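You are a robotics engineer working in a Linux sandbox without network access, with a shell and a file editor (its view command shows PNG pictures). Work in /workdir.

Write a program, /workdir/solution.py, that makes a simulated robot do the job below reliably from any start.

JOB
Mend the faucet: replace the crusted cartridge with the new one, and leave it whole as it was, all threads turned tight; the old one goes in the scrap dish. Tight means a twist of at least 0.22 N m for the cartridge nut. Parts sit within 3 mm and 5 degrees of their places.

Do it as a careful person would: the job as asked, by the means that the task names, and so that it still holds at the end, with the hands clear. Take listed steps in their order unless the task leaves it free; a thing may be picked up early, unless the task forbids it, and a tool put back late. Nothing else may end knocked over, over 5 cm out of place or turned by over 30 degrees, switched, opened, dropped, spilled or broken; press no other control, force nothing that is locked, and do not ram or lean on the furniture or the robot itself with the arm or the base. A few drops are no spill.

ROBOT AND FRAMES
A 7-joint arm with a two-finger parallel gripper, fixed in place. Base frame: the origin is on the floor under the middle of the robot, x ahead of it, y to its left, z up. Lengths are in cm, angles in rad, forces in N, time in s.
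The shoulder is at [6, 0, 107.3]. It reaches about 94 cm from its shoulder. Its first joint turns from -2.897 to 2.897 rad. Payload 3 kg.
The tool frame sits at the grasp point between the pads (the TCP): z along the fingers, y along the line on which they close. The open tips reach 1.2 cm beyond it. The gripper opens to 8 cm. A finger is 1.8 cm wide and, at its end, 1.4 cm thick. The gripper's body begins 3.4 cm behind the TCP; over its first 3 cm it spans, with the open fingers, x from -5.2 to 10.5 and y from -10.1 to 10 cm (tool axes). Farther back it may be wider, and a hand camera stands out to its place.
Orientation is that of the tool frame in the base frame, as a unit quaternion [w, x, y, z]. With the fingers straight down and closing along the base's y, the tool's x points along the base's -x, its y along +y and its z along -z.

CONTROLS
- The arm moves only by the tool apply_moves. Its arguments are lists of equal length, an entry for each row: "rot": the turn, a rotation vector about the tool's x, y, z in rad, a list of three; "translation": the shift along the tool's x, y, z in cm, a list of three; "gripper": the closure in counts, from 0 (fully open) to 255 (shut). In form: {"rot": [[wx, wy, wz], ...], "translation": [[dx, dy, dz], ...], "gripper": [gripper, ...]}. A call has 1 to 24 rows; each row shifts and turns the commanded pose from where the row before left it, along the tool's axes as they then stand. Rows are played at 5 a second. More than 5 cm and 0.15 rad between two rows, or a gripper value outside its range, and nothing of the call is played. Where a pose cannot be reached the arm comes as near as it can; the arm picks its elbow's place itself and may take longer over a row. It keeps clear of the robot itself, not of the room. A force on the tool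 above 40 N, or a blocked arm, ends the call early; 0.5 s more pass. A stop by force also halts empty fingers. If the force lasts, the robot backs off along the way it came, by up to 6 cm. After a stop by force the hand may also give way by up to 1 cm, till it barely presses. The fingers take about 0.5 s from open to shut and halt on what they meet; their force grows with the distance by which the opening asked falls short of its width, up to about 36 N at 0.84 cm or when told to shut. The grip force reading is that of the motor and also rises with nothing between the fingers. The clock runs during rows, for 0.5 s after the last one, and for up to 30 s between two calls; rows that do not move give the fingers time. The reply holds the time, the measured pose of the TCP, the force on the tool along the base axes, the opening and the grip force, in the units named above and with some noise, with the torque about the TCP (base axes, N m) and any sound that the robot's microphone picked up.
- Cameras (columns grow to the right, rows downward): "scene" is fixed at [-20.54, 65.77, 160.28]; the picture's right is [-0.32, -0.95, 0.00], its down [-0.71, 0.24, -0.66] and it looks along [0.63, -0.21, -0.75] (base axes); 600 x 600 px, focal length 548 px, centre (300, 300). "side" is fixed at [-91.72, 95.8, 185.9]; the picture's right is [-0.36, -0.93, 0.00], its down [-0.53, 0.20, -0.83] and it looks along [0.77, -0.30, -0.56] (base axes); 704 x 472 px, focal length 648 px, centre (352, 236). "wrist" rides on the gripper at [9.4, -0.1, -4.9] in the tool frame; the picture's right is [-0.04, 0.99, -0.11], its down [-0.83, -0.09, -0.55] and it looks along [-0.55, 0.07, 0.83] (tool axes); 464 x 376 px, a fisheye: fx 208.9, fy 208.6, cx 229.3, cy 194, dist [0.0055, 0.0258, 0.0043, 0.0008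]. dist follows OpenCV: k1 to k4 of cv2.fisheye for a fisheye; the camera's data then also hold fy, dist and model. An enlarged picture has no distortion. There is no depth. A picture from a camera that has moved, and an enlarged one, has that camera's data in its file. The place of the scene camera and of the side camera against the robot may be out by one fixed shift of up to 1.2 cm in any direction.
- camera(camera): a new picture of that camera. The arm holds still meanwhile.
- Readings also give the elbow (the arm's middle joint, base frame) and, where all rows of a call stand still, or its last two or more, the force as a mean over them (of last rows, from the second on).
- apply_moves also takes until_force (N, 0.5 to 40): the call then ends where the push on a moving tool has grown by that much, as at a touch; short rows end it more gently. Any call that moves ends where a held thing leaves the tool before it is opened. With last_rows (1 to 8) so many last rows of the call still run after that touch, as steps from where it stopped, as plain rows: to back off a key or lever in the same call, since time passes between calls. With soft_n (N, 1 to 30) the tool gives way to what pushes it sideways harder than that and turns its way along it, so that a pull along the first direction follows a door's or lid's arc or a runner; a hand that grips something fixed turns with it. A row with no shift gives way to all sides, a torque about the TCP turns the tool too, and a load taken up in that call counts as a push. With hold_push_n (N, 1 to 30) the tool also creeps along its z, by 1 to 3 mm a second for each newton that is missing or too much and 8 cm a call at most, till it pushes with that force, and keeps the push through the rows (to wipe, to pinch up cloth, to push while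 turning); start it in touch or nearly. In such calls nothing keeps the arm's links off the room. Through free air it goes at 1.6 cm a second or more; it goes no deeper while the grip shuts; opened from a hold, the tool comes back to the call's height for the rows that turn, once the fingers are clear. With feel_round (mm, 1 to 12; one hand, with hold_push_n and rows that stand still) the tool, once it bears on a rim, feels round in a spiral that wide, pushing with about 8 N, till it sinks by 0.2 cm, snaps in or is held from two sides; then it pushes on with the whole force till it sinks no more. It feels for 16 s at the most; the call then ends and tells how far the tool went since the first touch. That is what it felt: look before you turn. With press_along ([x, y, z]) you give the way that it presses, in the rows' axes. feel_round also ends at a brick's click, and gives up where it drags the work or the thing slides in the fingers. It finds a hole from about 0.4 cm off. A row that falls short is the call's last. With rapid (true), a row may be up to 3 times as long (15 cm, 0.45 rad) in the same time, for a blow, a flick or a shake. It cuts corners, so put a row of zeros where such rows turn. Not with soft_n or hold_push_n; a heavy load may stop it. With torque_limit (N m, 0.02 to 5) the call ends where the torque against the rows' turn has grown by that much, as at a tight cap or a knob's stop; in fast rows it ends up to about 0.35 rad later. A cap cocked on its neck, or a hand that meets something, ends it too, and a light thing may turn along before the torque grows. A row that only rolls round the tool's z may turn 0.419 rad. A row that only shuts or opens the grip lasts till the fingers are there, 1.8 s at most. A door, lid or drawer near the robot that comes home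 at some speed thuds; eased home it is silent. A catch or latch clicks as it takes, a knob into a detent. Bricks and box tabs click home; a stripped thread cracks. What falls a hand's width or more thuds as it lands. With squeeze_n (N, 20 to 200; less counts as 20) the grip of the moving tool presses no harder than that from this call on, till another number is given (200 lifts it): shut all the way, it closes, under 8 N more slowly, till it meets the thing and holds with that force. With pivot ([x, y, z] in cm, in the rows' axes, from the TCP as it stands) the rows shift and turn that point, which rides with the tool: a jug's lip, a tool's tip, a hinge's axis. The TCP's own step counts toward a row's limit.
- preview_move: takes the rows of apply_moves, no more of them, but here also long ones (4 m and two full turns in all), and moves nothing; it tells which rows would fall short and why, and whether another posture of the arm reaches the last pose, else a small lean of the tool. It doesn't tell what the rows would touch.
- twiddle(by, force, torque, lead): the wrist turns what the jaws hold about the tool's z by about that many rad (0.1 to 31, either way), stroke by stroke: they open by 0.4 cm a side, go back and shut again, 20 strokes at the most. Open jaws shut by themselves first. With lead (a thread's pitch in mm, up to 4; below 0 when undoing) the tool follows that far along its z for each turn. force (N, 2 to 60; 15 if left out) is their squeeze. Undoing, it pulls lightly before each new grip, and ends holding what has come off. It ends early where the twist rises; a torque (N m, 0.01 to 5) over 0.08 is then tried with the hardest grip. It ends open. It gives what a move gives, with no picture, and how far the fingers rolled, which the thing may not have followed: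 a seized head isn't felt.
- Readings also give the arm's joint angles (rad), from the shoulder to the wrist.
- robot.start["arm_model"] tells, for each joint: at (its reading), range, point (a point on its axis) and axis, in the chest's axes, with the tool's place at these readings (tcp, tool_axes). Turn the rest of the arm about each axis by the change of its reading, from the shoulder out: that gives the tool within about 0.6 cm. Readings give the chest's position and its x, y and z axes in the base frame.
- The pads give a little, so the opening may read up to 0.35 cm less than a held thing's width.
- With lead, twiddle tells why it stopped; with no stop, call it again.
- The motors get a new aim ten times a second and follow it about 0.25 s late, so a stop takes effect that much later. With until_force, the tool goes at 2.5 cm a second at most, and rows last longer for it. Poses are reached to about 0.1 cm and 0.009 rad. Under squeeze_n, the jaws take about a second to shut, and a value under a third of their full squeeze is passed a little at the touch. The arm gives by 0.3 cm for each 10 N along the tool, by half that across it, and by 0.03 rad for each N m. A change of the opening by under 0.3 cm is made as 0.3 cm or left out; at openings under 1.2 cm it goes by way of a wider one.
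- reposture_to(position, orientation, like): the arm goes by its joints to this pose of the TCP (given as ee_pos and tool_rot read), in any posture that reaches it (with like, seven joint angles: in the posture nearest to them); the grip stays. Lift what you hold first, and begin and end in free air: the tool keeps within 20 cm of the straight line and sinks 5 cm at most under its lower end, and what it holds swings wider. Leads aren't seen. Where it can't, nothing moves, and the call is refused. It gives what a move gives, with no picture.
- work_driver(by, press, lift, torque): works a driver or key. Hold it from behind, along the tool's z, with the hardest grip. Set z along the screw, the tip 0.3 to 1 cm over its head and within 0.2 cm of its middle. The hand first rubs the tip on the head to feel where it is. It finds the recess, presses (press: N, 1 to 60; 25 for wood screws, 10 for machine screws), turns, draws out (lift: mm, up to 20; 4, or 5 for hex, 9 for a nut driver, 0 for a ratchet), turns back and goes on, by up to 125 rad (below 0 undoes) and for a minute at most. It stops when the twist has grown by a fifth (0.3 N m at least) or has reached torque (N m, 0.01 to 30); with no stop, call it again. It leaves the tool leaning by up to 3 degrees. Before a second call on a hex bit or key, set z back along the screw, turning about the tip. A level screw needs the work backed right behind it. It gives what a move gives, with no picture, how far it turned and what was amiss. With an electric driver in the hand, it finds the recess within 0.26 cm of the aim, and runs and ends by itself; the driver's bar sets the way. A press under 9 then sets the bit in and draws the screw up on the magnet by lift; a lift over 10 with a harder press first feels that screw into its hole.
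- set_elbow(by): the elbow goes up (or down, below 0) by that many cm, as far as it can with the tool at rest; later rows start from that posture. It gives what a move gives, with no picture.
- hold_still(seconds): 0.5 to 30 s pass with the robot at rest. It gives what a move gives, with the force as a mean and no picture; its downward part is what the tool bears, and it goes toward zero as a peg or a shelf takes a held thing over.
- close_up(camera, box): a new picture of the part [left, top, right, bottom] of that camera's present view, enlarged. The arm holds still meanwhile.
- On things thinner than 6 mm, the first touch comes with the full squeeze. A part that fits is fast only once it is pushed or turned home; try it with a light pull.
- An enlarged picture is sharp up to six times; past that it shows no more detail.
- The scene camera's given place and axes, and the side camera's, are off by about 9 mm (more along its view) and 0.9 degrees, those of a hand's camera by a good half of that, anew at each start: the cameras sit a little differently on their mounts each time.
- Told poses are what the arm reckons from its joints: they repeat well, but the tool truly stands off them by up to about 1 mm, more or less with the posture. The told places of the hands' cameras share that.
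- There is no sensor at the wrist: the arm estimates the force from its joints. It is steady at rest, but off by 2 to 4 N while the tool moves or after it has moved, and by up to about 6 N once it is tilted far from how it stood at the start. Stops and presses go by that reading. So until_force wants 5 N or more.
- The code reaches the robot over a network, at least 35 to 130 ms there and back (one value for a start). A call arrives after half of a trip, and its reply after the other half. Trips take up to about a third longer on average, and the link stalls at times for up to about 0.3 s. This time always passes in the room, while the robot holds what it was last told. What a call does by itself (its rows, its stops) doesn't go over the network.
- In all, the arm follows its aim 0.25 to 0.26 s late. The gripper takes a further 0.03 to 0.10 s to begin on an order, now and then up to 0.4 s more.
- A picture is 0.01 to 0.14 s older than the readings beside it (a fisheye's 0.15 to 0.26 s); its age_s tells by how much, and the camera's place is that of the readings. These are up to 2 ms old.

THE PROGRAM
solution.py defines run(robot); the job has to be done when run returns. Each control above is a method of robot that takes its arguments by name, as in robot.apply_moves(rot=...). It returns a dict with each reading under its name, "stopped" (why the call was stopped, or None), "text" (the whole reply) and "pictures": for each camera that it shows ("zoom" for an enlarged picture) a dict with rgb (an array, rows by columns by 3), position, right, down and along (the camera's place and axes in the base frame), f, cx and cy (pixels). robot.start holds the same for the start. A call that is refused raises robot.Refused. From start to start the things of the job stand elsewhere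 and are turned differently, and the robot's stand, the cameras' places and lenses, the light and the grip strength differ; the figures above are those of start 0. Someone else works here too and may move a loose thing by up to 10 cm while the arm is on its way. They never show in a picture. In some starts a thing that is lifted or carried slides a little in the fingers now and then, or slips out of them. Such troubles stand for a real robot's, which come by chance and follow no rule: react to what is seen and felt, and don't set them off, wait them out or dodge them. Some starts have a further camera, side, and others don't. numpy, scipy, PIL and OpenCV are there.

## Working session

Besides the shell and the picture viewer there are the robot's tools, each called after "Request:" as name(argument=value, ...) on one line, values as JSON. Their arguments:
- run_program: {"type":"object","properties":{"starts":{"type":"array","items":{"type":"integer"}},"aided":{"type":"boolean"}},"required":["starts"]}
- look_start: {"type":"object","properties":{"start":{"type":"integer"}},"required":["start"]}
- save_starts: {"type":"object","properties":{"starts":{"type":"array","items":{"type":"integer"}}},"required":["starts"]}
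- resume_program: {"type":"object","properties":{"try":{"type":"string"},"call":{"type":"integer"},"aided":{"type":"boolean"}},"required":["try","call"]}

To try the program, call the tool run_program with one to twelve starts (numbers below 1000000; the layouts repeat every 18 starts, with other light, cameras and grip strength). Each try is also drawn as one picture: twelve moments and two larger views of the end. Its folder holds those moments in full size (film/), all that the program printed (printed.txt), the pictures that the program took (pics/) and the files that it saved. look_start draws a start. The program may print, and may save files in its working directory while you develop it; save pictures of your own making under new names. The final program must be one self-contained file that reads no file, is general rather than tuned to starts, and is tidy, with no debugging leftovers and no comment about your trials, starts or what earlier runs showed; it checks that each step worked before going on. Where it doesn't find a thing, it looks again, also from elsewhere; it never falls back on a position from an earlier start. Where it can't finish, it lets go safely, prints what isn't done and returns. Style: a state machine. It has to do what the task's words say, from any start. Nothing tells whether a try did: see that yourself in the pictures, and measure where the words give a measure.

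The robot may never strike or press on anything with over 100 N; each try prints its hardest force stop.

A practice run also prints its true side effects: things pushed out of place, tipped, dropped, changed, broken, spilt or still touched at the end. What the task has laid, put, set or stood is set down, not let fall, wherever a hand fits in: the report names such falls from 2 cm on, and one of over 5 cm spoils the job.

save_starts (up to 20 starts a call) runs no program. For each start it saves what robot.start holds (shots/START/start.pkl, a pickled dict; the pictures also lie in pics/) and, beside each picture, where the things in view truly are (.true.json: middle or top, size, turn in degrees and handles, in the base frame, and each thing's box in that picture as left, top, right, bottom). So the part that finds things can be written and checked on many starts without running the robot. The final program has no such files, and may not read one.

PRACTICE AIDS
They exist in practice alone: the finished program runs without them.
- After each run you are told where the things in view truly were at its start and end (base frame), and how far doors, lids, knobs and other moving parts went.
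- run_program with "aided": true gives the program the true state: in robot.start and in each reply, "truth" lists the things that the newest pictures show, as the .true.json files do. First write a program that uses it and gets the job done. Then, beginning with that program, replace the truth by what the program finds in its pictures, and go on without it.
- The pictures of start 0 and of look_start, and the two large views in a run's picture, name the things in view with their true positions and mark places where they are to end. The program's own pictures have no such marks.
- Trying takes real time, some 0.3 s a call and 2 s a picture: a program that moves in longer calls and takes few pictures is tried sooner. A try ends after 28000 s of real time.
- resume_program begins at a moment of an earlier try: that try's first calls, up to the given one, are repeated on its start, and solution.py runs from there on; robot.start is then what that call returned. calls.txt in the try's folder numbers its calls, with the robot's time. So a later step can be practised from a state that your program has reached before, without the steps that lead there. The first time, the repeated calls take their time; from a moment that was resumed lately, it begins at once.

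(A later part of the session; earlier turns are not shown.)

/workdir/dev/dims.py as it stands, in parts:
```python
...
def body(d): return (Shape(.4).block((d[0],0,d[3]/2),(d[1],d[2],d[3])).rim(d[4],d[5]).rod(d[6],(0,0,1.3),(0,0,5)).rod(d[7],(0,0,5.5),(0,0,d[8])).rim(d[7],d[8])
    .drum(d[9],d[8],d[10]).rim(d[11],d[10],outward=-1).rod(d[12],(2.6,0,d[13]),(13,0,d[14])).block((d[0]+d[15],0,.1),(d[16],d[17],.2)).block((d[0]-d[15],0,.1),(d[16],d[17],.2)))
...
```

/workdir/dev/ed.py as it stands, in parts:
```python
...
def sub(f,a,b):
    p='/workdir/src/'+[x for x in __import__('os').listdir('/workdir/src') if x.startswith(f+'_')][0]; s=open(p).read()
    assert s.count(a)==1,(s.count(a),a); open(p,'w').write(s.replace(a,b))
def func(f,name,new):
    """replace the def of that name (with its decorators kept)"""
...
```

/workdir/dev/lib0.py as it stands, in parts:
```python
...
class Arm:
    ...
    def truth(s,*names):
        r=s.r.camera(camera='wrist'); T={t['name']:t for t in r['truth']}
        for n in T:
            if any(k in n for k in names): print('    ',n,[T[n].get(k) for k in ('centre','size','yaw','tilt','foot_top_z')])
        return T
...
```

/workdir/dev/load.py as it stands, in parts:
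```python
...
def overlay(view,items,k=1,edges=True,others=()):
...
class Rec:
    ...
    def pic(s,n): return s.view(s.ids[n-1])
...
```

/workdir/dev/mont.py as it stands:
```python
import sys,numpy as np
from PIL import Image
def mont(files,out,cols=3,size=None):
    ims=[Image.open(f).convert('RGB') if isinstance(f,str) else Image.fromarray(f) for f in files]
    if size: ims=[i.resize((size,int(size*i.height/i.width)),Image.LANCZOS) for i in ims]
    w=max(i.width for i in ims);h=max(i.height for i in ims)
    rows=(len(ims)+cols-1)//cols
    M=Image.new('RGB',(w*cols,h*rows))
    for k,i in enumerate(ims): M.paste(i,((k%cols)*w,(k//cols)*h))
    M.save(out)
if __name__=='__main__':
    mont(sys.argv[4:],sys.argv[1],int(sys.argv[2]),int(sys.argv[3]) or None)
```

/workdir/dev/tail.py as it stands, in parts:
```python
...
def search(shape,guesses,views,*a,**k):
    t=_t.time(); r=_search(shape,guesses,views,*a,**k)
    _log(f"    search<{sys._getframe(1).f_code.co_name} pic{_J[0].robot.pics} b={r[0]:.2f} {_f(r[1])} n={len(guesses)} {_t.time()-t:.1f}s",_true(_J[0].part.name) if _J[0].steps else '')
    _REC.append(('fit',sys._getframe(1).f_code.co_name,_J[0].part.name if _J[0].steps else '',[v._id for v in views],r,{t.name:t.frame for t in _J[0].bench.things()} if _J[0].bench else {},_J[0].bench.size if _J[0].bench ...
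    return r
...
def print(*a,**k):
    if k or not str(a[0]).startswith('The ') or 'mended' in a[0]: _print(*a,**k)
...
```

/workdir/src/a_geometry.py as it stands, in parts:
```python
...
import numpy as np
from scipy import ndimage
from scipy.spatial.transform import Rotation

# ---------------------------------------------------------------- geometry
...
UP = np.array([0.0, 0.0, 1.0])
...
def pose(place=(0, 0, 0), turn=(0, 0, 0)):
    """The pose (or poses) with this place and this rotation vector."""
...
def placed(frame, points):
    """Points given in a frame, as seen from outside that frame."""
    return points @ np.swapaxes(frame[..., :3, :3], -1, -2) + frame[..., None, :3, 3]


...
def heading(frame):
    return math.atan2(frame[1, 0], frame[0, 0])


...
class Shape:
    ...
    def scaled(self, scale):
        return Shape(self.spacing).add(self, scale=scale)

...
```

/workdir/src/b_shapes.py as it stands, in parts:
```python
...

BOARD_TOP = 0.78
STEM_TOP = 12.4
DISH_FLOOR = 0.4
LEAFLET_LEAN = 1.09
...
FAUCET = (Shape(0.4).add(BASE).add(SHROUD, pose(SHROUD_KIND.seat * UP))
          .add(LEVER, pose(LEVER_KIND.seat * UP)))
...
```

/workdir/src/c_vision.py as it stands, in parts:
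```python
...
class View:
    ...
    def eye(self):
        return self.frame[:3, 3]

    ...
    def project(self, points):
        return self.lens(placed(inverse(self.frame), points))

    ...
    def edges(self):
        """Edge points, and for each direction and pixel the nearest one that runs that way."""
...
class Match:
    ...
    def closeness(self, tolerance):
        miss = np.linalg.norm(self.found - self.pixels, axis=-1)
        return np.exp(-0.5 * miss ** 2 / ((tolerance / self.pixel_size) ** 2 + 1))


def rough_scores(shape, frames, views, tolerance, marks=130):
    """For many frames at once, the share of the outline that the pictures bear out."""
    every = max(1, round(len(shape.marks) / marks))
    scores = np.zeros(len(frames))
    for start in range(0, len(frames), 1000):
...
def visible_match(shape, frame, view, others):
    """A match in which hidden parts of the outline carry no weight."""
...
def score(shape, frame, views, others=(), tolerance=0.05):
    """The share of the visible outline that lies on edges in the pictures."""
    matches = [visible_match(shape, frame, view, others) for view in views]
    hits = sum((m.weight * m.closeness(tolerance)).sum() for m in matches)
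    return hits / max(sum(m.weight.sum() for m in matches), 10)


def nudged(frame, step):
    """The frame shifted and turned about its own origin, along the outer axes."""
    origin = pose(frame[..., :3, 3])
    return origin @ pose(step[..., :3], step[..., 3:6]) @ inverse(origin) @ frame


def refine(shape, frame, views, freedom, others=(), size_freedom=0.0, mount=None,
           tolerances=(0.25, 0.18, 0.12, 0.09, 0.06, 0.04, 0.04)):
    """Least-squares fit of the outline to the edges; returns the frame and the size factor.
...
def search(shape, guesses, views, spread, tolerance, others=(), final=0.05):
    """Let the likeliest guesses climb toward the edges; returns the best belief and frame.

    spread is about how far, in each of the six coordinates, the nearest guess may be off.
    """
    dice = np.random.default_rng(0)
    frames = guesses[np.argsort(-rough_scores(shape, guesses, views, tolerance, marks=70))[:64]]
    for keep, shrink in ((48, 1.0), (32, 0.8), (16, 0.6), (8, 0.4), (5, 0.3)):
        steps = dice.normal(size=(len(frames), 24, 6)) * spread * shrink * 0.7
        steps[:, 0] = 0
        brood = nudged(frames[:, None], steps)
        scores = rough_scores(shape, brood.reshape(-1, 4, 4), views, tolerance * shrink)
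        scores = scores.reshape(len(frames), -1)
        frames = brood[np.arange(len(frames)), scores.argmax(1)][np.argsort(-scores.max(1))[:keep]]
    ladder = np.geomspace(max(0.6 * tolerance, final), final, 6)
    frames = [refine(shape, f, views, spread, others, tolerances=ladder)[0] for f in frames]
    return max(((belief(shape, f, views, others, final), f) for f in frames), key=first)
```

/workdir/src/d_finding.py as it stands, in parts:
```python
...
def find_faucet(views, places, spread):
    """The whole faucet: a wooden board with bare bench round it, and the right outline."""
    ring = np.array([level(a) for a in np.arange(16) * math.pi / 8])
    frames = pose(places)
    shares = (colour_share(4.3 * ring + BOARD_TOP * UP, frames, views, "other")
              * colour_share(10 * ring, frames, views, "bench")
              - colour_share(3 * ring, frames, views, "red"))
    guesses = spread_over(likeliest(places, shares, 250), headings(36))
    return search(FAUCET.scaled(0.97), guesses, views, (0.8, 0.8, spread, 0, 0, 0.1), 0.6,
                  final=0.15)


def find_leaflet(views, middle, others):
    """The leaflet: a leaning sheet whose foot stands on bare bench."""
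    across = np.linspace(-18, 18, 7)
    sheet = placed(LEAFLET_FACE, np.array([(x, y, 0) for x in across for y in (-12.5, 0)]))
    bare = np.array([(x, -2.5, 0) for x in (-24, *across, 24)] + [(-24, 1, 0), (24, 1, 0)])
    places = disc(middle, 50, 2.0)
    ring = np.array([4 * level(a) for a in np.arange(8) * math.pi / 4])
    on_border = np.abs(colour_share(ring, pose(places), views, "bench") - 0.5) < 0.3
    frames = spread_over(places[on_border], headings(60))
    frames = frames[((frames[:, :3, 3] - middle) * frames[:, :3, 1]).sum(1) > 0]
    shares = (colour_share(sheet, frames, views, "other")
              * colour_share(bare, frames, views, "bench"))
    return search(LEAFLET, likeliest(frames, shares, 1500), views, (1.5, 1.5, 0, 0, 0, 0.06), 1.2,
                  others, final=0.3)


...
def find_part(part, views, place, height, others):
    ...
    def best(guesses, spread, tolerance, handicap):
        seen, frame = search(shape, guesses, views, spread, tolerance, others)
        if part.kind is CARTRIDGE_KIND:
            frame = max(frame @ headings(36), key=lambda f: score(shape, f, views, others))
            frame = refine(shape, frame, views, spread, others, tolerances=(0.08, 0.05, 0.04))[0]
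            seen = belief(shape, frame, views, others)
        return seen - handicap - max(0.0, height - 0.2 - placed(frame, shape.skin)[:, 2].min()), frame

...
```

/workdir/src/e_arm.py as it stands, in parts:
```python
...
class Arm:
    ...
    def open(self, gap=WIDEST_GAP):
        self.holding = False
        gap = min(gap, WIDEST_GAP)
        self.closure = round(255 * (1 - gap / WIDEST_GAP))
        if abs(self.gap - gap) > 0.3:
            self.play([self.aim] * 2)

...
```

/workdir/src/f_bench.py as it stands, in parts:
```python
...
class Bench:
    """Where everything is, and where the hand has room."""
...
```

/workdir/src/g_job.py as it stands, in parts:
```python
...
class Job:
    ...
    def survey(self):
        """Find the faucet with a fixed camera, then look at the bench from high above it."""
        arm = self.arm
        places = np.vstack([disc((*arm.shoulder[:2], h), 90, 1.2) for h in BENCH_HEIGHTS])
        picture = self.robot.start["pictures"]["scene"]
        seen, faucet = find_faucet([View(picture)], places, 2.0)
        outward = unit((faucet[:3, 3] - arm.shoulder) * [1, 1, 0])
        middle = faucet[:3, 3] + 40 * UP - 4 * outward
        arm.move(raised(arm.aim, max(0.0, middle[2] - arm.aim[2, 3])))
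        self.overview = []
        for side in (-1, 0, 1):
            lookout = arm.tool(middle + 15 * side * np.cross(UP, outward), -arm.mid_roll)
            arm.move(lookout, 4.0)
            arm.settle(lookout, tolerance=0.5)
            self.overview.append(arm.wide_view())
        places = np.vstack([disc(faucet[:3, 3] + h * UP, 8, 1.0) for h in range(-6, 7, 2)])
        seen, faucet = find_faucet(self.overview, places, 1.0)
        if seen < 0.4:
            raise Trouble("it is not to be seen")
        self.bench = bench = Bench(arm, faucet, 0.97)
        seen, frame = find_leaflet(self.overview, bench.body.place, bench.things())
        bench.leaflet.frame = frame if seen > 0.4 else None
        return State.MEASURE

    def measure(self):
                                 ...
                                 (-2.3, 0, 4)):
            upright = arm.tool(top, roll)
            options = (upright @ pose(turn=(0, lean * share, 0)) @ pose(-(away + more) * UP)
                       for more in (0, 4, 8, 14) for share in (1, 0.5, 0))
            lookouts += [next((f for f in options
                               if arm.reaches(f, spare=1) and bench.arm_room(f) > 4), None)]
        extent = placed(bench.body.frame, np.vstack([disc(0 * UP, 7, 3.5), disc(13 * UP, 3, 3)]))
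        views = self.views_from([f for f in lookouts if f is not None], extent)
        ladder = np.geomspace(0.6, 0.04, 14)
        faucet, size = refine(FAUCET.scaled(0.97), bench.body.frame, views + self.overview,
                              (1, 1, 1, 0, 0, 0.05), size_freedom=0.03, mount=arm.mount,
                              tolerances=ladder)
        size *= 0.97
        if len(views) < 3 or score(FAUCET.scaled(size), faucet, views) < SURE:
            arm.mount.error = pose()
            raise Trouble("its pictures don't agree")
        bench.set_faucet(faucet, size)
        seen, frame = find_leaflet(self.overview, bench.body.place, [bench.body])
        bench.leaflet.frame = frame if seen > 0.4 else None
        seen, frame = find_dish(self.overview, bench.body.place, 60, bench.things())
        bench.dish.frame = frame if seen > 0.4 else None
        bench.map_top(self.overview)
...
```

```bash
cd /workdir && cat dev/tail.py dev/load.py dev/ed.py dev/build.sh dev/summ.sh; ls runs | tail -8
```

```text
# ======== development recorder ========
import pickle, sys, time as _t
_LOG=open('log.txt','w'); _REC=[]; _J=[None]
def _log(*a):
    print(*a,file=_LOG); _LOG.flush()
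def _f(F): return 'None' if F is None else f"({F[0,3]:.2f},{F[1,3]:.2f},{F[2,3]:.2f}) y{math.degrees(heading(F)):.1f} t{math.degrees(tilt(F)):.1f}"
class _Spy:
    def __init__(s,r): s._r=r; s.start=r.start; s.Refused=r.Refused; s.truth={}; s.n=0; s.pics=0; s._see(r.start)
    def _see(s,r):
        for t in r.get('truth') or []: s.truth[t['name']]=t
    def __getattr__(s,name):
        def f(**k):
            r=getattr(s._r,name)(**k); s.n+=1; s._see(r)
            if r.get('pictures'): s.pics+=1
            if name not in('hold_still','camera','close_up','preview_move'):
                o={a:b for a,b in k.items() if a not in('rot','translation','gripper')}
                _log(f"      {s.n} {name[:7]} t={r['time_s']} n={len(k.get('rot',[]))} {o or ''} p={r['ee_pos']} F={r['force']} gap={r['finger_gap']} j7={r['joint angles'][6]}",r.get('heard') or '',r.get('fingers rolled') or '',(r['stopped'] or '')[:70])
            return r
        return f
def _true(name):
    for k,t in _J[0].robot.truth.items():
        if name in k and 'centre' in t:
            c=np.array(t['centre']); y=math.radians(t['yaw'])
            if name=='lever' and t['tilt']<5: c=c-(t['size'][0]-t['size'][1])/2*level(y)
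            return f"TRUE ({c[0]:.2f},{c[1]:.2f},{t['foot_top_z'][0]}) y{t['yaw']} t{t['tilt']}"
    return ''
_search=search
def search(shape,guesses,views,*a,**k):
    t=_t.time(); r=_search(shape,guesses,views,*a,**k)
    _log(f"    search<{sys._getframe(1).f_code.co_name} pic{_J[0].robot.pics} b={r[0]:.2f} {_f(r[1])} n={len(guesses)} {_t.time()-t:.1f}s",_true(_J[0].part.name) if _J[0].steps else '')
    _REC.append(('fit',sys._getframe(1).f_code.co_name,_J[0].part.name if _J[0].steps else '',[v._id for v in views],r,{t.name:t.frame for t in _J[0].bench.things()} if _J[0].bench else {},_J[0].bench.size if _J[0].bench else 1,_J[0].arm.mount.error))
    return r
_init=View.__init__
def _vinit(s,picture,mount=None,blockers=()):
    _init(s,picture,mount,blockers); s._id=len(_REC); j=_J[0]
    p=dict(picture); p['rgb']=cv2.imencode('.jpg',s.rgb,[1,98,7,0x111111])[1]
    _REC.append(('view',p,(j.arm.frame,j.arm.gap) if blockers else None,dict(j.robot.truth) if j else {}))
View.__init__=_vinit
def _wrap(name):
    f=getattr(Job,name)
    def g(s):
        _log(f"{name.upper()} n={s.robot.n}",*((s.part.name,_f(s.part.frame),_true(s.part.name)) if s.steps else ()))
        try: r=f(s)
        except Exception as e: _log('  !!',repr(e)); raise
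        if name=='measure':
            b=s.bench; _log('  MEASURED',_f(b.body.frame),f'size {b.size:.3f} lever {11.6*b.size:.2f}',np.round(s.arm.mount.error[:3,3],2),_true('shroud'),s.robot.truth.get('faucet scrap',{}).get('top'),s.robot.truth.get('faucet lever',{}).get('size'),s.robot.truth.get('faucet lever',{}).get('foot_top_z'),'\n  leaflet',_f(None if b.leaflet.frame is None else b.leaflet.frame@pose((0,9.5,0))),_true('leaflet'),'\n  dish',_f(b.dish.frame),'new',_f(b.new.frame),_true('new'))
        return r
    setattr(Job,name,g)
for _s in State:
    if _s is not State.END: _wrap(_s.name.lower())
_print=print
def print(*a,**k):
    if k or not str(a[0]).startswith('The ') or 'mended' in a[0]: _print(*a,**k)
def run(robot):
    t=_t.time(); j=_J[0]=Job(_Spy(robot))
    try: j.run()
    finally:
        pickle.dump(_REC,open('rec.pkl','wb')); print('calls',j.robot.n,'pics',j.robot.pics,'real',round(_t.time()-t))
import glob,pickle,json,sys,time
from PIL import Image
sys.path.insert(0,'/workdir/dev')
from mont import mont
for f in sorted(glob.glob('/workdir/src/[a-z]_*.py')): exec(compile(open(f).read(),f,'exec'))
np.set_printoptions(precision=3,suppress=True,linewidth=170)
def overlay(view,items,k=1,edges=True,others=()):
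    im=cv2.resize(view.rgb,None,fx=k,fy=k,interpolation=cv2.INTER_CUBIC).copy()
    if edges:
        p=np.rint((view.edges[0][np.unique(view.edges[1])]+.5)*k-.5).astype(int).clip(0,np.array(im.shape[1::-1])-1); im[p[:,1],p[:,0]]=(255,255,255)
    for shape,frame in items:
        m=visible_match(shape,frame,view,others); c=m.closeness(.05)
        for p,w,cc in zip(m.pixels,m.weight,c):
            if w>0: cv2.circle(im,tuple(int(round((v+.5)*k-.5)) for v in p),2,(0,255,255) if cc>.5 else (255,0,0),-1)
    return im
class Rec:
    def __init__(s,run):
        s.R=pickle.load(open(f'/workdir/runs/{run}/rec.pkl','rb')); s.mount=Mount(); s.c={}
        s.fits=[r for r in s.R if r[0]=='fit']; s.ids=[i for i,r in enumerate(s.R) if r[0]=='view' and r[2] is not None]
        s.mount.error=s.fits[-1][7]; s.size=s.fits[-1][6]
    def view(s,i):
        if i not in s.c:
            _,p,h,t=s.R[i]; p=dict(p); p['rgb']=cv2.imdecode(p['rgb'],1)
            v=s.c[i]=View(p,s.mount if h else None,[Thing('p',PALM,h[0]),Thing('f',fingers(h[1]),h[0])] if h else ()); v.truth=t; v.tool=h and h[0]
        return s.c[i]
    def pic(s,n): return s.view(s.ids[n-1])
    def shape(s,name):
        for k,v in (('lever',LEVER),('shroud',SHROUD),('nut',NUT),('cartridge',CARTRIDGE),('body',BODY)):
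            if k in name: return v.scaled(s.size)
        return DISH if 'dish' in name else LEAFLET
    def things(s,fit,but=None): return [Thing(k,s.shape(k),f) for k,f in fit[5].items() if k!=but]
import re
def sub(f,a,b):
    p='/workdir/src/'+[x for x in __import__('os').listdir('/workdir/src') if x.startswith(f+'_')][0]; s=open(p).read()
    assert s.count(a)==1,(s.count(a),a); open(p,'w').write(s.replace(a,b))
def func(f,name,new):
    """replace the def of that name (with its decorators kept)"""
    p='/workdir/src/'+[x for x in __import__('os').listdir('/workdir/src') if x.startswith(f+'_')][0]; L=open(p).read().split('\n')
    i=[k for k,l in enumerate(L) if re.match(rf'\s*def {name}\(',l)]; assert len(i)==1,(name,i); i=i[0]
    ind=len(L[i])-len(L[i].lstrip()); j=i+1
    while j<len(L) and (not L[j].strip() or len(L[j])-len(L[j].lstrip())>ind): j+=1
    while not L[j-1].strip(): j-=1
    if not new.strip(): j+=1 if ind else 2
    L[i:j]=new.strip('\n').split('\n') if new.strip() else []; open(p,'w').write('\n'.join(L))
#!/bin/sh
cd /workdir && cat src/[a-z]_*.py "$@" > solution.py && python3 -c "import ast;ast.parse(open('solution.py').read())" && wc -l solution.py
#!/bin/sh
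# short account of runs
for d in "$@"; do echo "== $d: $(tr '\n' '|' < $d/printed.txt | cut -c1-400)"; grep -A2 MEASURED $d/log.txt | cut -c1-190 | head -${N:-1}; done
023_start10
023_start16
024_start0
024_start1
024_start14
024_start16
024_start2
024_start4
```

```bash
cd /workdir && for s in 0 4; do grep -v "^      " runs/024_start$s/log.txt | head -20 | cut -c1-260; echo; done; cat dev/t3.py
```

```text
SURVEY n=0
    search<find_faucet pic0 b=0.62 (40.01,55.56,73.48) y-43.2 t0.0 n=9000 0.6s 
    search<find_faucet pic3 b=0.56 (37.05,55.27,72.50) y-42.5 t0.0 n=9000 3.2s 
    search<find_leaflet pic3 b=0.52 (38.77,74.01,72.50) y-46.4 t0.0 n=1500 1.6s 
MEASURE n=10
  !! Trouble("its pictures don't agree")
SURVEY n=33
    search<find_faucet pic8 b=0.62 (40.01,55.56,73.48) y-43.2 t0.0 n=9000 0.9s 
    search<find_faucet pic11 b=0.55 (37.08,55.25,72.55) y-42.7 t0.0 n=9000 2.1s 
    search<find_leaflet pic11 b=0.53 (38.77,74.02,72.55) y-46.5 t0.0 n=1500 1.2s 
MEASURE n=44
  !! Trouble("its pictures don't agree")
SURVEY n=67
    search<find_faucet pic16 b=0.62 (40.01,55.56,73.48) y-43.2 t0.0 n=9000 0.6s 
    search<find_faucet pic19 b=0.54 (37.10,55.27,72.46) y-42.8 t0.0 n=9000 2.2s 
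    search<find_leaflet pic19 b=0.52 (38.82,74.07,72.46) y-46.7 t0.0 n=1500 1.2s 
MEASURE n=78
  !! Trouble("its pictures don't agree")
SURVEY n=101
    search<find_faucet pic24 b=0.62 (40.01,55.56,73.48) y-43.2 t0.0 n=9000 0.7s 

SURVEY n=0
    search<find_faucet pic0 b=0.61 (21.08,52.72,72.42) y-34.9 t0.0 n=9000 0.6s 
    search<find_faucet pic3 b=0.56 (20.54,51.73,73.89) y-35.2 t0.0 n=9000 2.0s 
    search<find_leaflet pic3 b=0.66 (37.69,53.74,73.89) y-19.6 t0.0 n=1500 1.1s 
MEASURE n=10
  !! Trouble("its pictures don't agree")
SURVEY n=32
    search<find_faucet pic8 b=0.61 (21.08,52.72,72.42) y-34.9 t0.0 n=9000 0.7s 
    search<find_faucet pic11 b=0.57 (20.52,51.73,73.87) y-35.2 t0.0 n=9000 2.1s 
    search<find_leaflet pic11 b=0.71 (37.68,53.73,73.87) y-19.6 t0.0 n=1500 1.2s 
MEASURE n=43
  !! Trouble("its pictures don't agree")
SURVEY n=65
    search<find_faucet pic16 b=0.61 (21.08,52.72,72.42) y-34.9 t0.0 n=9000 1.0s 
    search<find_faucet pic19 b=0.58 (20.50,51.73,73.86) y-35.1 t0.0 n=9000 2.3s 
    search<find_leaflet pic19 b=0.71 (37.69,53.73,73.86) y-19.6 t0.0 n=1500 1.2s 
MEASURE n=76
  !! Trouble("its pictures don't agree")
SURVEY n=99
    search<find_faucet pic24 b=0.61 (21.08,52.72,72.42) y-34.9 t0.0 n=9000 0.7s 

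exec(open('/workdir/dev/load.py').read())
r=Rec('020_start16'); V=[r.pic(i) for i in range(1,10)]
F=pose((34.593,46.241,73.5),(0,0,math.radians(-47.8))); r.mount.error=pose((.134,.159,-.342),(-.003,.002,.001))
F,k=refine(FAUCET,F,V,(1,1,0,0,0,.05),mount=r.mount,tolerances=np.geomspace(.2,.04,14)); print(F[:3,3],r.mount.error[:3,3],score(FAUCET,F,V))
def descend(fn,d,steps):
    for step,tol in steps:
        best=fn(d,tol)
        for i in range(len(d)):
            for sg in (1,-1):
                for n in range(3):
                    e=list(d); e[i]+=sg*step; s=fn(e,tol)
                    if s>best+1e-3: best,d=s,e
                    else: break
    print(np.round(d,2).tolist(),best); return d
def lever(d): return Shape(.3).drum(d[0],0,d[1],d[2]).block(((d[3]+1.5)/2,0,d[4]),(d[3]-1.5,d[5],d[6]),(0,-d[7]/4,0),rounding=d[8])
def spout(d): return Shape(.3).rod(d[0],(2.6,0,d[1]),(9,0,d[2])).rod(d[3],(9,0,d[2]),(16,0,d[4]))
st=((.1,.1),(.06,.06),(.04,.04),(.03,.04),(.02,.03),(.01,.025))
L=raised(F,10.48)
dl=descend(lambda d,t:score(lever(d),L,V,tolerance=t),[2.1,2.7,.31,9.45,2.4,1.4,.5,.1,.16],st)
oth=[Thing('',lever(dl),L),Thing('',SHROUD,raised(F,6.61))]
ds=descend(lambda d,t:score(spout(d),F,V,oth,tolerance=t),[1,3.5,5.3,.92,7],((.2,.15),)+st)
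mont([overlay(v,[(lever(dl),L),(spout(ds),F)]) for v in V[1:9]],'dev/a.png',4)
G,k=refine(FAUCET,F,V[:8],(1,1,1,0,0,.05),size_freedom=.03,mount=r.mount,tolerances=np.geomspace(.3,.04,14)); print(G[:3,3],k,r.mount.error[:3,3])
```

```bash
cd /workdir && cat > dev/t4.py <<'E'
exec(open('/workdir/dev/load.py').read())
ims=[]
for run in sys.argv[1:]:
    r=Rec(run); r.mount.error=pose(); V=[r.pic(i) for i in range(1,9)]
    F=r.fits[1][4][1]
    for k,t in V[-1].truth.items(): print(k,t.get('centre'),t.get('size'),t.get('yaw'),t.get('foot_top_z'))
    F,k=refine(FAUCET.scaled(.97),F,V[3:]+V[:3],(1,1,1,0,0,.05),size_freedom=.03,mount=r.mount,tolerances=np.geomspace(.6,.04,14)); k*=.97
    print(F[:3,3],math.degrees(heading(F)),k,r.mount.error[:3,3],score(FAUCET.scaled(k),F,V[3:]),[round(score(FAUCET.scaled(k),F,[v]),2) for v in V])
    ims+=[overlay(v,[(FAUCET.scaled(k),F)],edges=False) for v in V[3:7]]
mont(ims,'dev/a.png',4)
E
python3 dev/t4.py 024_start0 024_start4
```

```text
new cartridge [33.5, 69.1, 77.1] [3.3, 3.6, 6.5] -175.0 [73.8, 80.3]
faucet shroud [36.0, 55.1, 81.9] [5.5, 5.5, 3.4] -43.0 [80.2, 83.6]
faucet lever [38.6, 52.7, 85.2] [11.1, 4.0, 2.7] -43.0 [83.8, 86.5]
faucet scrap None [11.2, 8.3] -30.0 None
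scrap dish [41.8, 30.5, 75.2] [12.6, 9.7, 2.8] -30.0 [73.8, 76.6]
leaflet [44.0, 80.9, 87.2] [42.4, 19.4, 26.8] -47.0 [73.8, 100.6]
[36.246 55.083 73.335] -42.71113439097452 0.9640942558368869 [ 0.257 -0.117 -0.691] 0.37150927202650086 [np.float64(0.57), np.float64(0.61), np.float64(0.54), np.float64(0.24), np.float64(0.57), np.float64(0.67), np.float64(0.3), np.float64(0.13)]
new cartridge [9.5, 64.8, 76.5] [3.3, 3.6, 6.4] 90.0 [73.3, 79.8]
faucet shroud [20.8, 52.5, 81.3] [5.4, 5.4, 3.4] -36.0 [79.6, 83.0]
faucet lever [23.6, 50.5, 84.5] [11.0, 4.0, 2.7] -36.0 [83.2, 85.9]
faucet scrap None [11.0, 8.0] -47.0 None
scrap dish [33.2, 29.5, 74.7] [12.3, 9.3, 2.8] -47.0 [73.3, 76.1]
leaflet [41.5, 63.3, 86.6] [42.0, 19.3, 26.5] -19.0 [73.3, 99.9]
[20.669 52.078 72.308] -35.14477353575554 0.939621458996364 [-0.118 -1.244  1.486] 0.199140952570195 [np.float64(0.57), np.float64(0.57), np.float64(0.59), np.float64(0.11), np.float64(0.45), np.float64(0.24), np.float64(0.06), np.float64(0.12)]
```

View /workdir/dev/a.png

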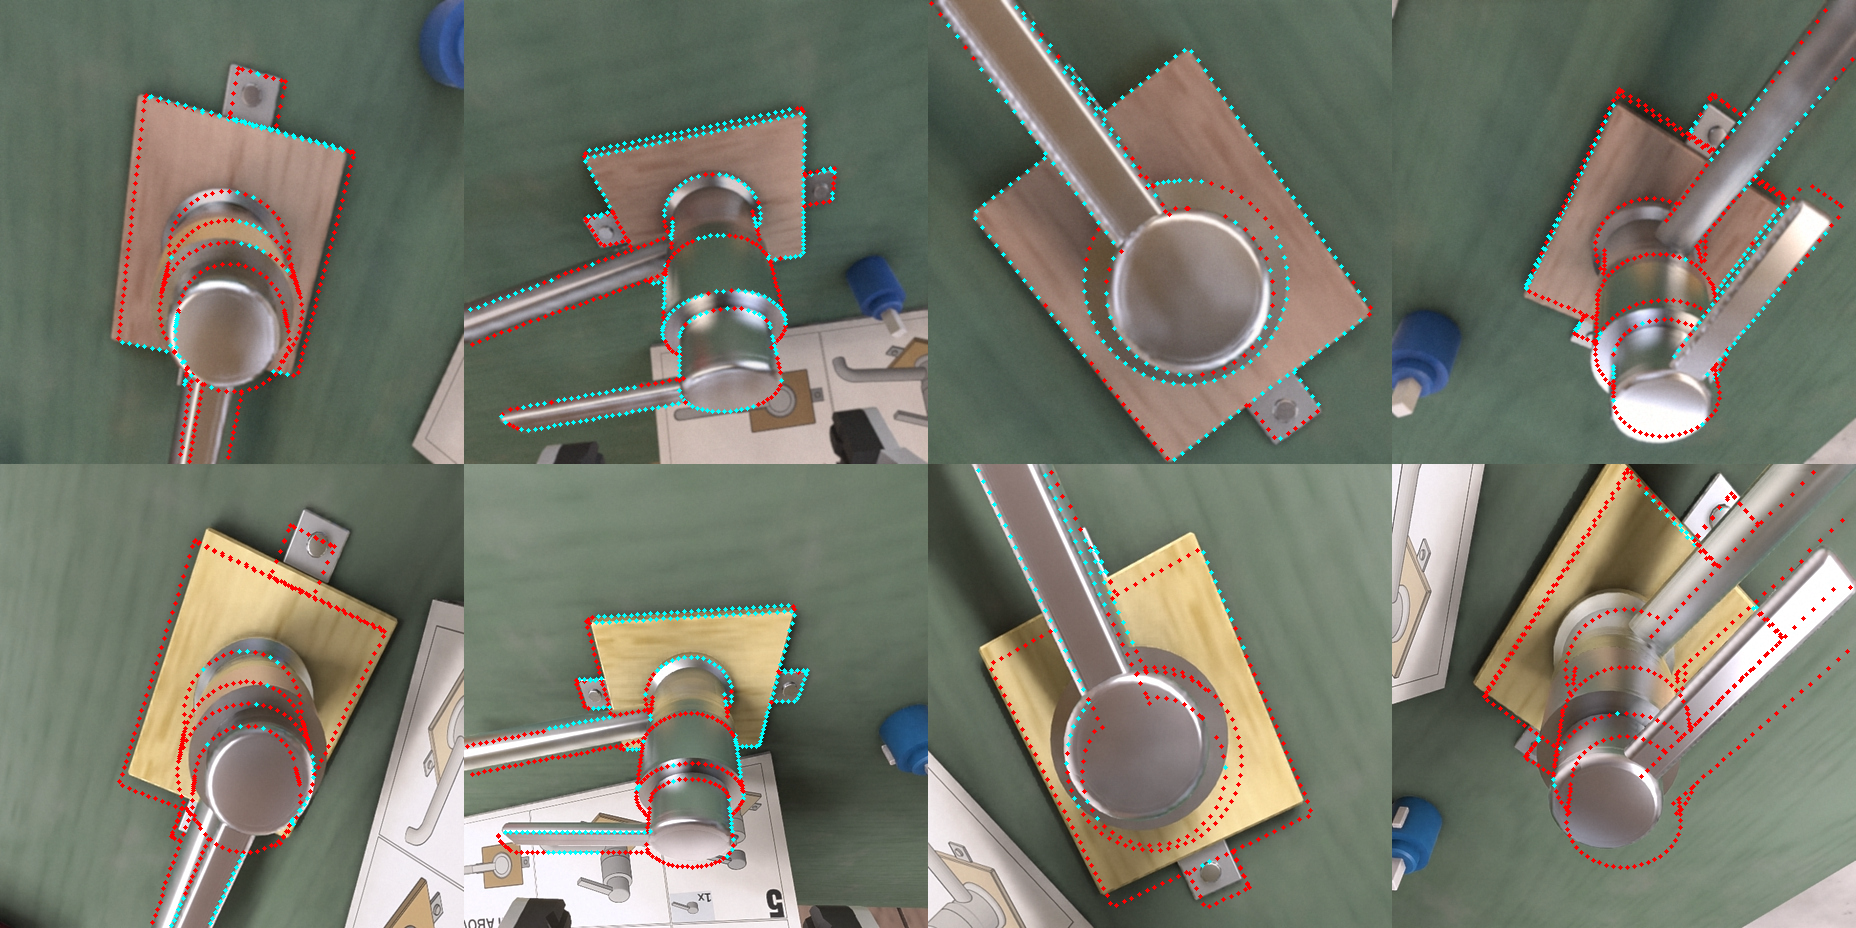

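```bash
cd /workdir && cat > /tmp/e.py <<'E'
exec(open('/workdir/dev/ed.py').read())
func('c','refine','''
def refine(shape, frame, views, freedom, others, tolerances):
    """Least-squares fit of the outline to the edges.

    freedom is how far each of the frame's six coordinates may be off.
    """
    free = np.flatnonzero(freedom)
    prior, total = np.asarray(freedom)[free] ** -2.0, np.zeros(6)
    for tolerance in tolerances:
        matches = [visible_match(shape, frame, view, others) for view in views]
        weight = np.concatenate([m.weight * m.closeness(tolerance) for m in matches]) / 0.1 ** 2
        trials = nudged(frame, np.vstack([np.zeros(6), 1e-4 * np.eye(6)[free]]))
        misses = np.hstack([m.misses(view, trials) for view, m in zip(views, matches)])
        slope = (misses[1:] - misses[0]) / 1e-4
        step = np.zeros(6)
        step[free] = -np.linalg.solve(slope * weight @ slope.T + np.diag(prior),
                                      slope @ (weight * misses[0]) + prior * total[free])
        total += step
        frame = nudged(frame, step)
    return frame
''')
sub('c','''        return np.exp(-0.5 * miss ** 2 / ((tolerance / self.pixel_size) ** 2 + 1))
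''','''        return np.exp(-0.5 * miss ** 2 / ((tolerance / self.pixel_size) ** 2 + 1))

    def misses(self, view, frames, scale=1.0):
        """By how many cm the outline would lie beside its edges with the shape in these frames."""
        pixels = view.project(placed(frames, self.edge * scale))
        return ((pixels - self.found) * self.normal).sum(-1) * self.pixel_size
''')
sub('c','refine(shape, f, views, spread, others, tolerances=ladder)[0]','refine(shape, f, views, spread, others, ladder)')
sub('c','pose(step[..., :3], step[..., 3:6])','pose(step[..., :3], step[..., 3:])')
sub('d','refine(shape, frame, views, spread, others, tolerances=(0.08, 0.05, 0.04))[0]','refine(shape, frame, views, spread, others, (0.08, 0.05, 0.04))')
sub('a','from scipy import ndimage\n','from scipy import ndimage\nfrom scipy.optimize import least_squares\n')
sub('d','''def find_leaflet(''','''def measure_faucet(views, rough, mount):
    """Fit the faucet's frame, its size factor and the camera's seat to all these pictures.

    Until the seat is known the pictures disagree, so each one is first matched by itself.
    """
    spread = np.array([2, 2, 2, 0.05, 0.03] + [0.4] * 3 + [0.008] * 3)
    alone = np.array([0.8, 0.8, 1.0, 0.01, 0.01, 0.03])
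    guesses = nudged(rough, np.random.default_rng(0).normal(size=(1500, 6)) * alone)
    frames = [search(FAUCET.scaled(USUAL_SIZE), guesses, [view], alone / 2, 0.5)[1]
              for view in views]

    def apply(values):
        mount.error = pose(values[5:8], values[8:])
        return nudged(rough, np.r_[values[:3], values[3] * UP]), USUAL_SIZE + values[4]

    def misses(values):
        frame, scale = apply(values)
        return np.concatenate([values / spread] + [w * m.misses(view, frame, scale / size) / 0.1
                                                   for view, m, w in zip(views, matches, weights)])

    fitted, size = np.zeros(len(spread)), USUAL_SIZE
    for tolerance in (0.06, 0.2, 0.15, 0.1, 0.08, 0.06, 0.05, 0.04, 0.04):
        matches = [visible_match(FAUCET.scaled(size), f, v, ()) for f, v in zip(frames, views)]
        weights = [np.sqrt(m.weight * m.closeness(tolerance)) for m in matches]
        fitted = least_squares(misses, fitted, x_scale=spread, loss="soft_l1", f_scale=2).x
        faucet, size = apply(fitted)
        frames = [faucet] * len(views)
    return faucet, size


def find_leaflet(''')
sub('d','FAUCET.scaled(0.97), guesses','FAUCET.scaled(USUAL_SIZE), guesses')
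sub('b','STEM_TOP = 12.4\n','')
sub('b','BOARD_TOP = 0.78\n','USUAL_SIZE = 0.97\nBOARD_TOP = 0.78\n')
sub('g','''        ladder = np.geomspace(0.6, 0.04, 14)
        faucet, size = refine(FAUCET.scaled(0.97), bench.body.frame, views + self.overview,
                              (1, 1, 1, 0, 0, 0.05), size_freedom=0.03, mount=arm.mount,
                              tolerances=ladder)
        size *= 0.97
''','''        faucet, size = measure_faucet(views + self.overview, bench.body.frame, arm.mount)
''')
sub('g','Bench(arm, faucet, 0.97)','Bench(arm, faucet, USUAL_SIZE)')
E
python3 /tmp/e.py; cat > dev/t4.py <<'E'
exec(open('/workdir/dev/load.py').read())
ims=[]
for run in sys.argv[1:]:
    r=Rec(run); r.mount.error=pose(); V=[r.pic(i) for i in range(1,9)]
    F=r.fits[1][4][1]; t0=time.time()
    t=V[-1].truth; print(run,'TRUE',t['faucet shroud']['centre'][:2],t['scrap dish']['foot_top_z'][0],t['faucet shroud']['yaw'],t['faucet lever']['size'],t['faucet lever']['foot_top_z'])
    F,k=measure_faucet(V[3:]+V[:3],F,r.mount)
    print('  ',F[:3,3],round(math.degrees(heading(F)),1),'k %.3f lever %.2f foot %.2f'%(k,11.6*k,F[2,3]+10.48*k),r.mount.error[:3,3],round(score(FAUCET.scaled(k),F,V[3:]),2),np.array([score(FAUCET.scaled(k),F,[v]) for v in V]),round(time.time()-t0,1))
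    ims+=[overlay(v,[(FAUCET.scaled(k),F)],edges=False) for v in V[3:7]]
mont(ims[:8],'dev/a.png',4)
E
python3 dev/t4.py 024_start0 024_start4 024_start1 024_start2 023_start10 023_start16
```

```text
024_start0 TRUE [36.0, 55.1] 73.8 -43.0 [11.1, 4.0, 2.7] [83.8, 86.5]
   [36.    55.119 73.766] -42.5 k 0.963 lever 11.17 foot 83.85 [ 0.481  0.103 -0.981] 0.59 [0.572 0.612 0.542 0.673 0.548 0.725 0.558 0.493] 4.2
024_start4 TRUE [20.8, 52.5] 73.3 -36.0 [11.0, 4.0, 2.7] [83.2, 85.9]
   [20.823 52.585 73.251] -35.2 k 0.948 lever 11.00 foot 83.19 [0.046 0.332 0.943] 0.67 [0.561 0.586 0.595 0.699 0.6   0.756 0.656 0.68 ] 3.9
024_start1 TRUE [57.5, 9.1] 73.7 -97.0 [11.4, 4.1, 2.8] [84.0, 86.8]
   [57.524  9.137 73.784] -96.8 k 0.988 lever 11.46 foot 84.14 [-0.167 -0.103  0.291] 0.7 [0.6   0.649 0.626 0.7   0.655 0.776 0.688 0.694] 3.8
024_start2 TRUE [48.3, 56.5] 74.4 -47.0 [11.1, 4.0, 2.7] [84.4, 87.1]
   [48.323 56.512 74.447] -46.6 k 0.951 lever 11.04 foot 84.42 [-0.307 -0.128  0.653] 0.68 [0.491 0.627 0.601 0.755 0.608 0.746 0.672 0.643] 4.0
023_start10 TRUE [38.5, 50.8] 73.1 -49.0 [10.9, 3.9, 2.6] [82.9, 85.6]
   [38.444 50.864 73.106] -49.3 k 0.939 lever 10.89 foot 82.95 [ 0.012 -0.236  0.612] 0.7 [0.603 0.636 0.599 0.734 0.626 0.8   0.707 0.68 ] 3.8
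023_start16 TRUE [34.6, 46.2] 73.5 -48.0 [11.6, 4.2, 2.8] [84.0, 86.8]
   [34.589 46.234 73.491] -47.4 k 1.002 lever 11.63 foot 83.99 [ 0.109  0.142 -0.503] 0.69 [0.588 0.653 0.68  0.692 0.681 0.787 0.648 0.678] 4.0
```

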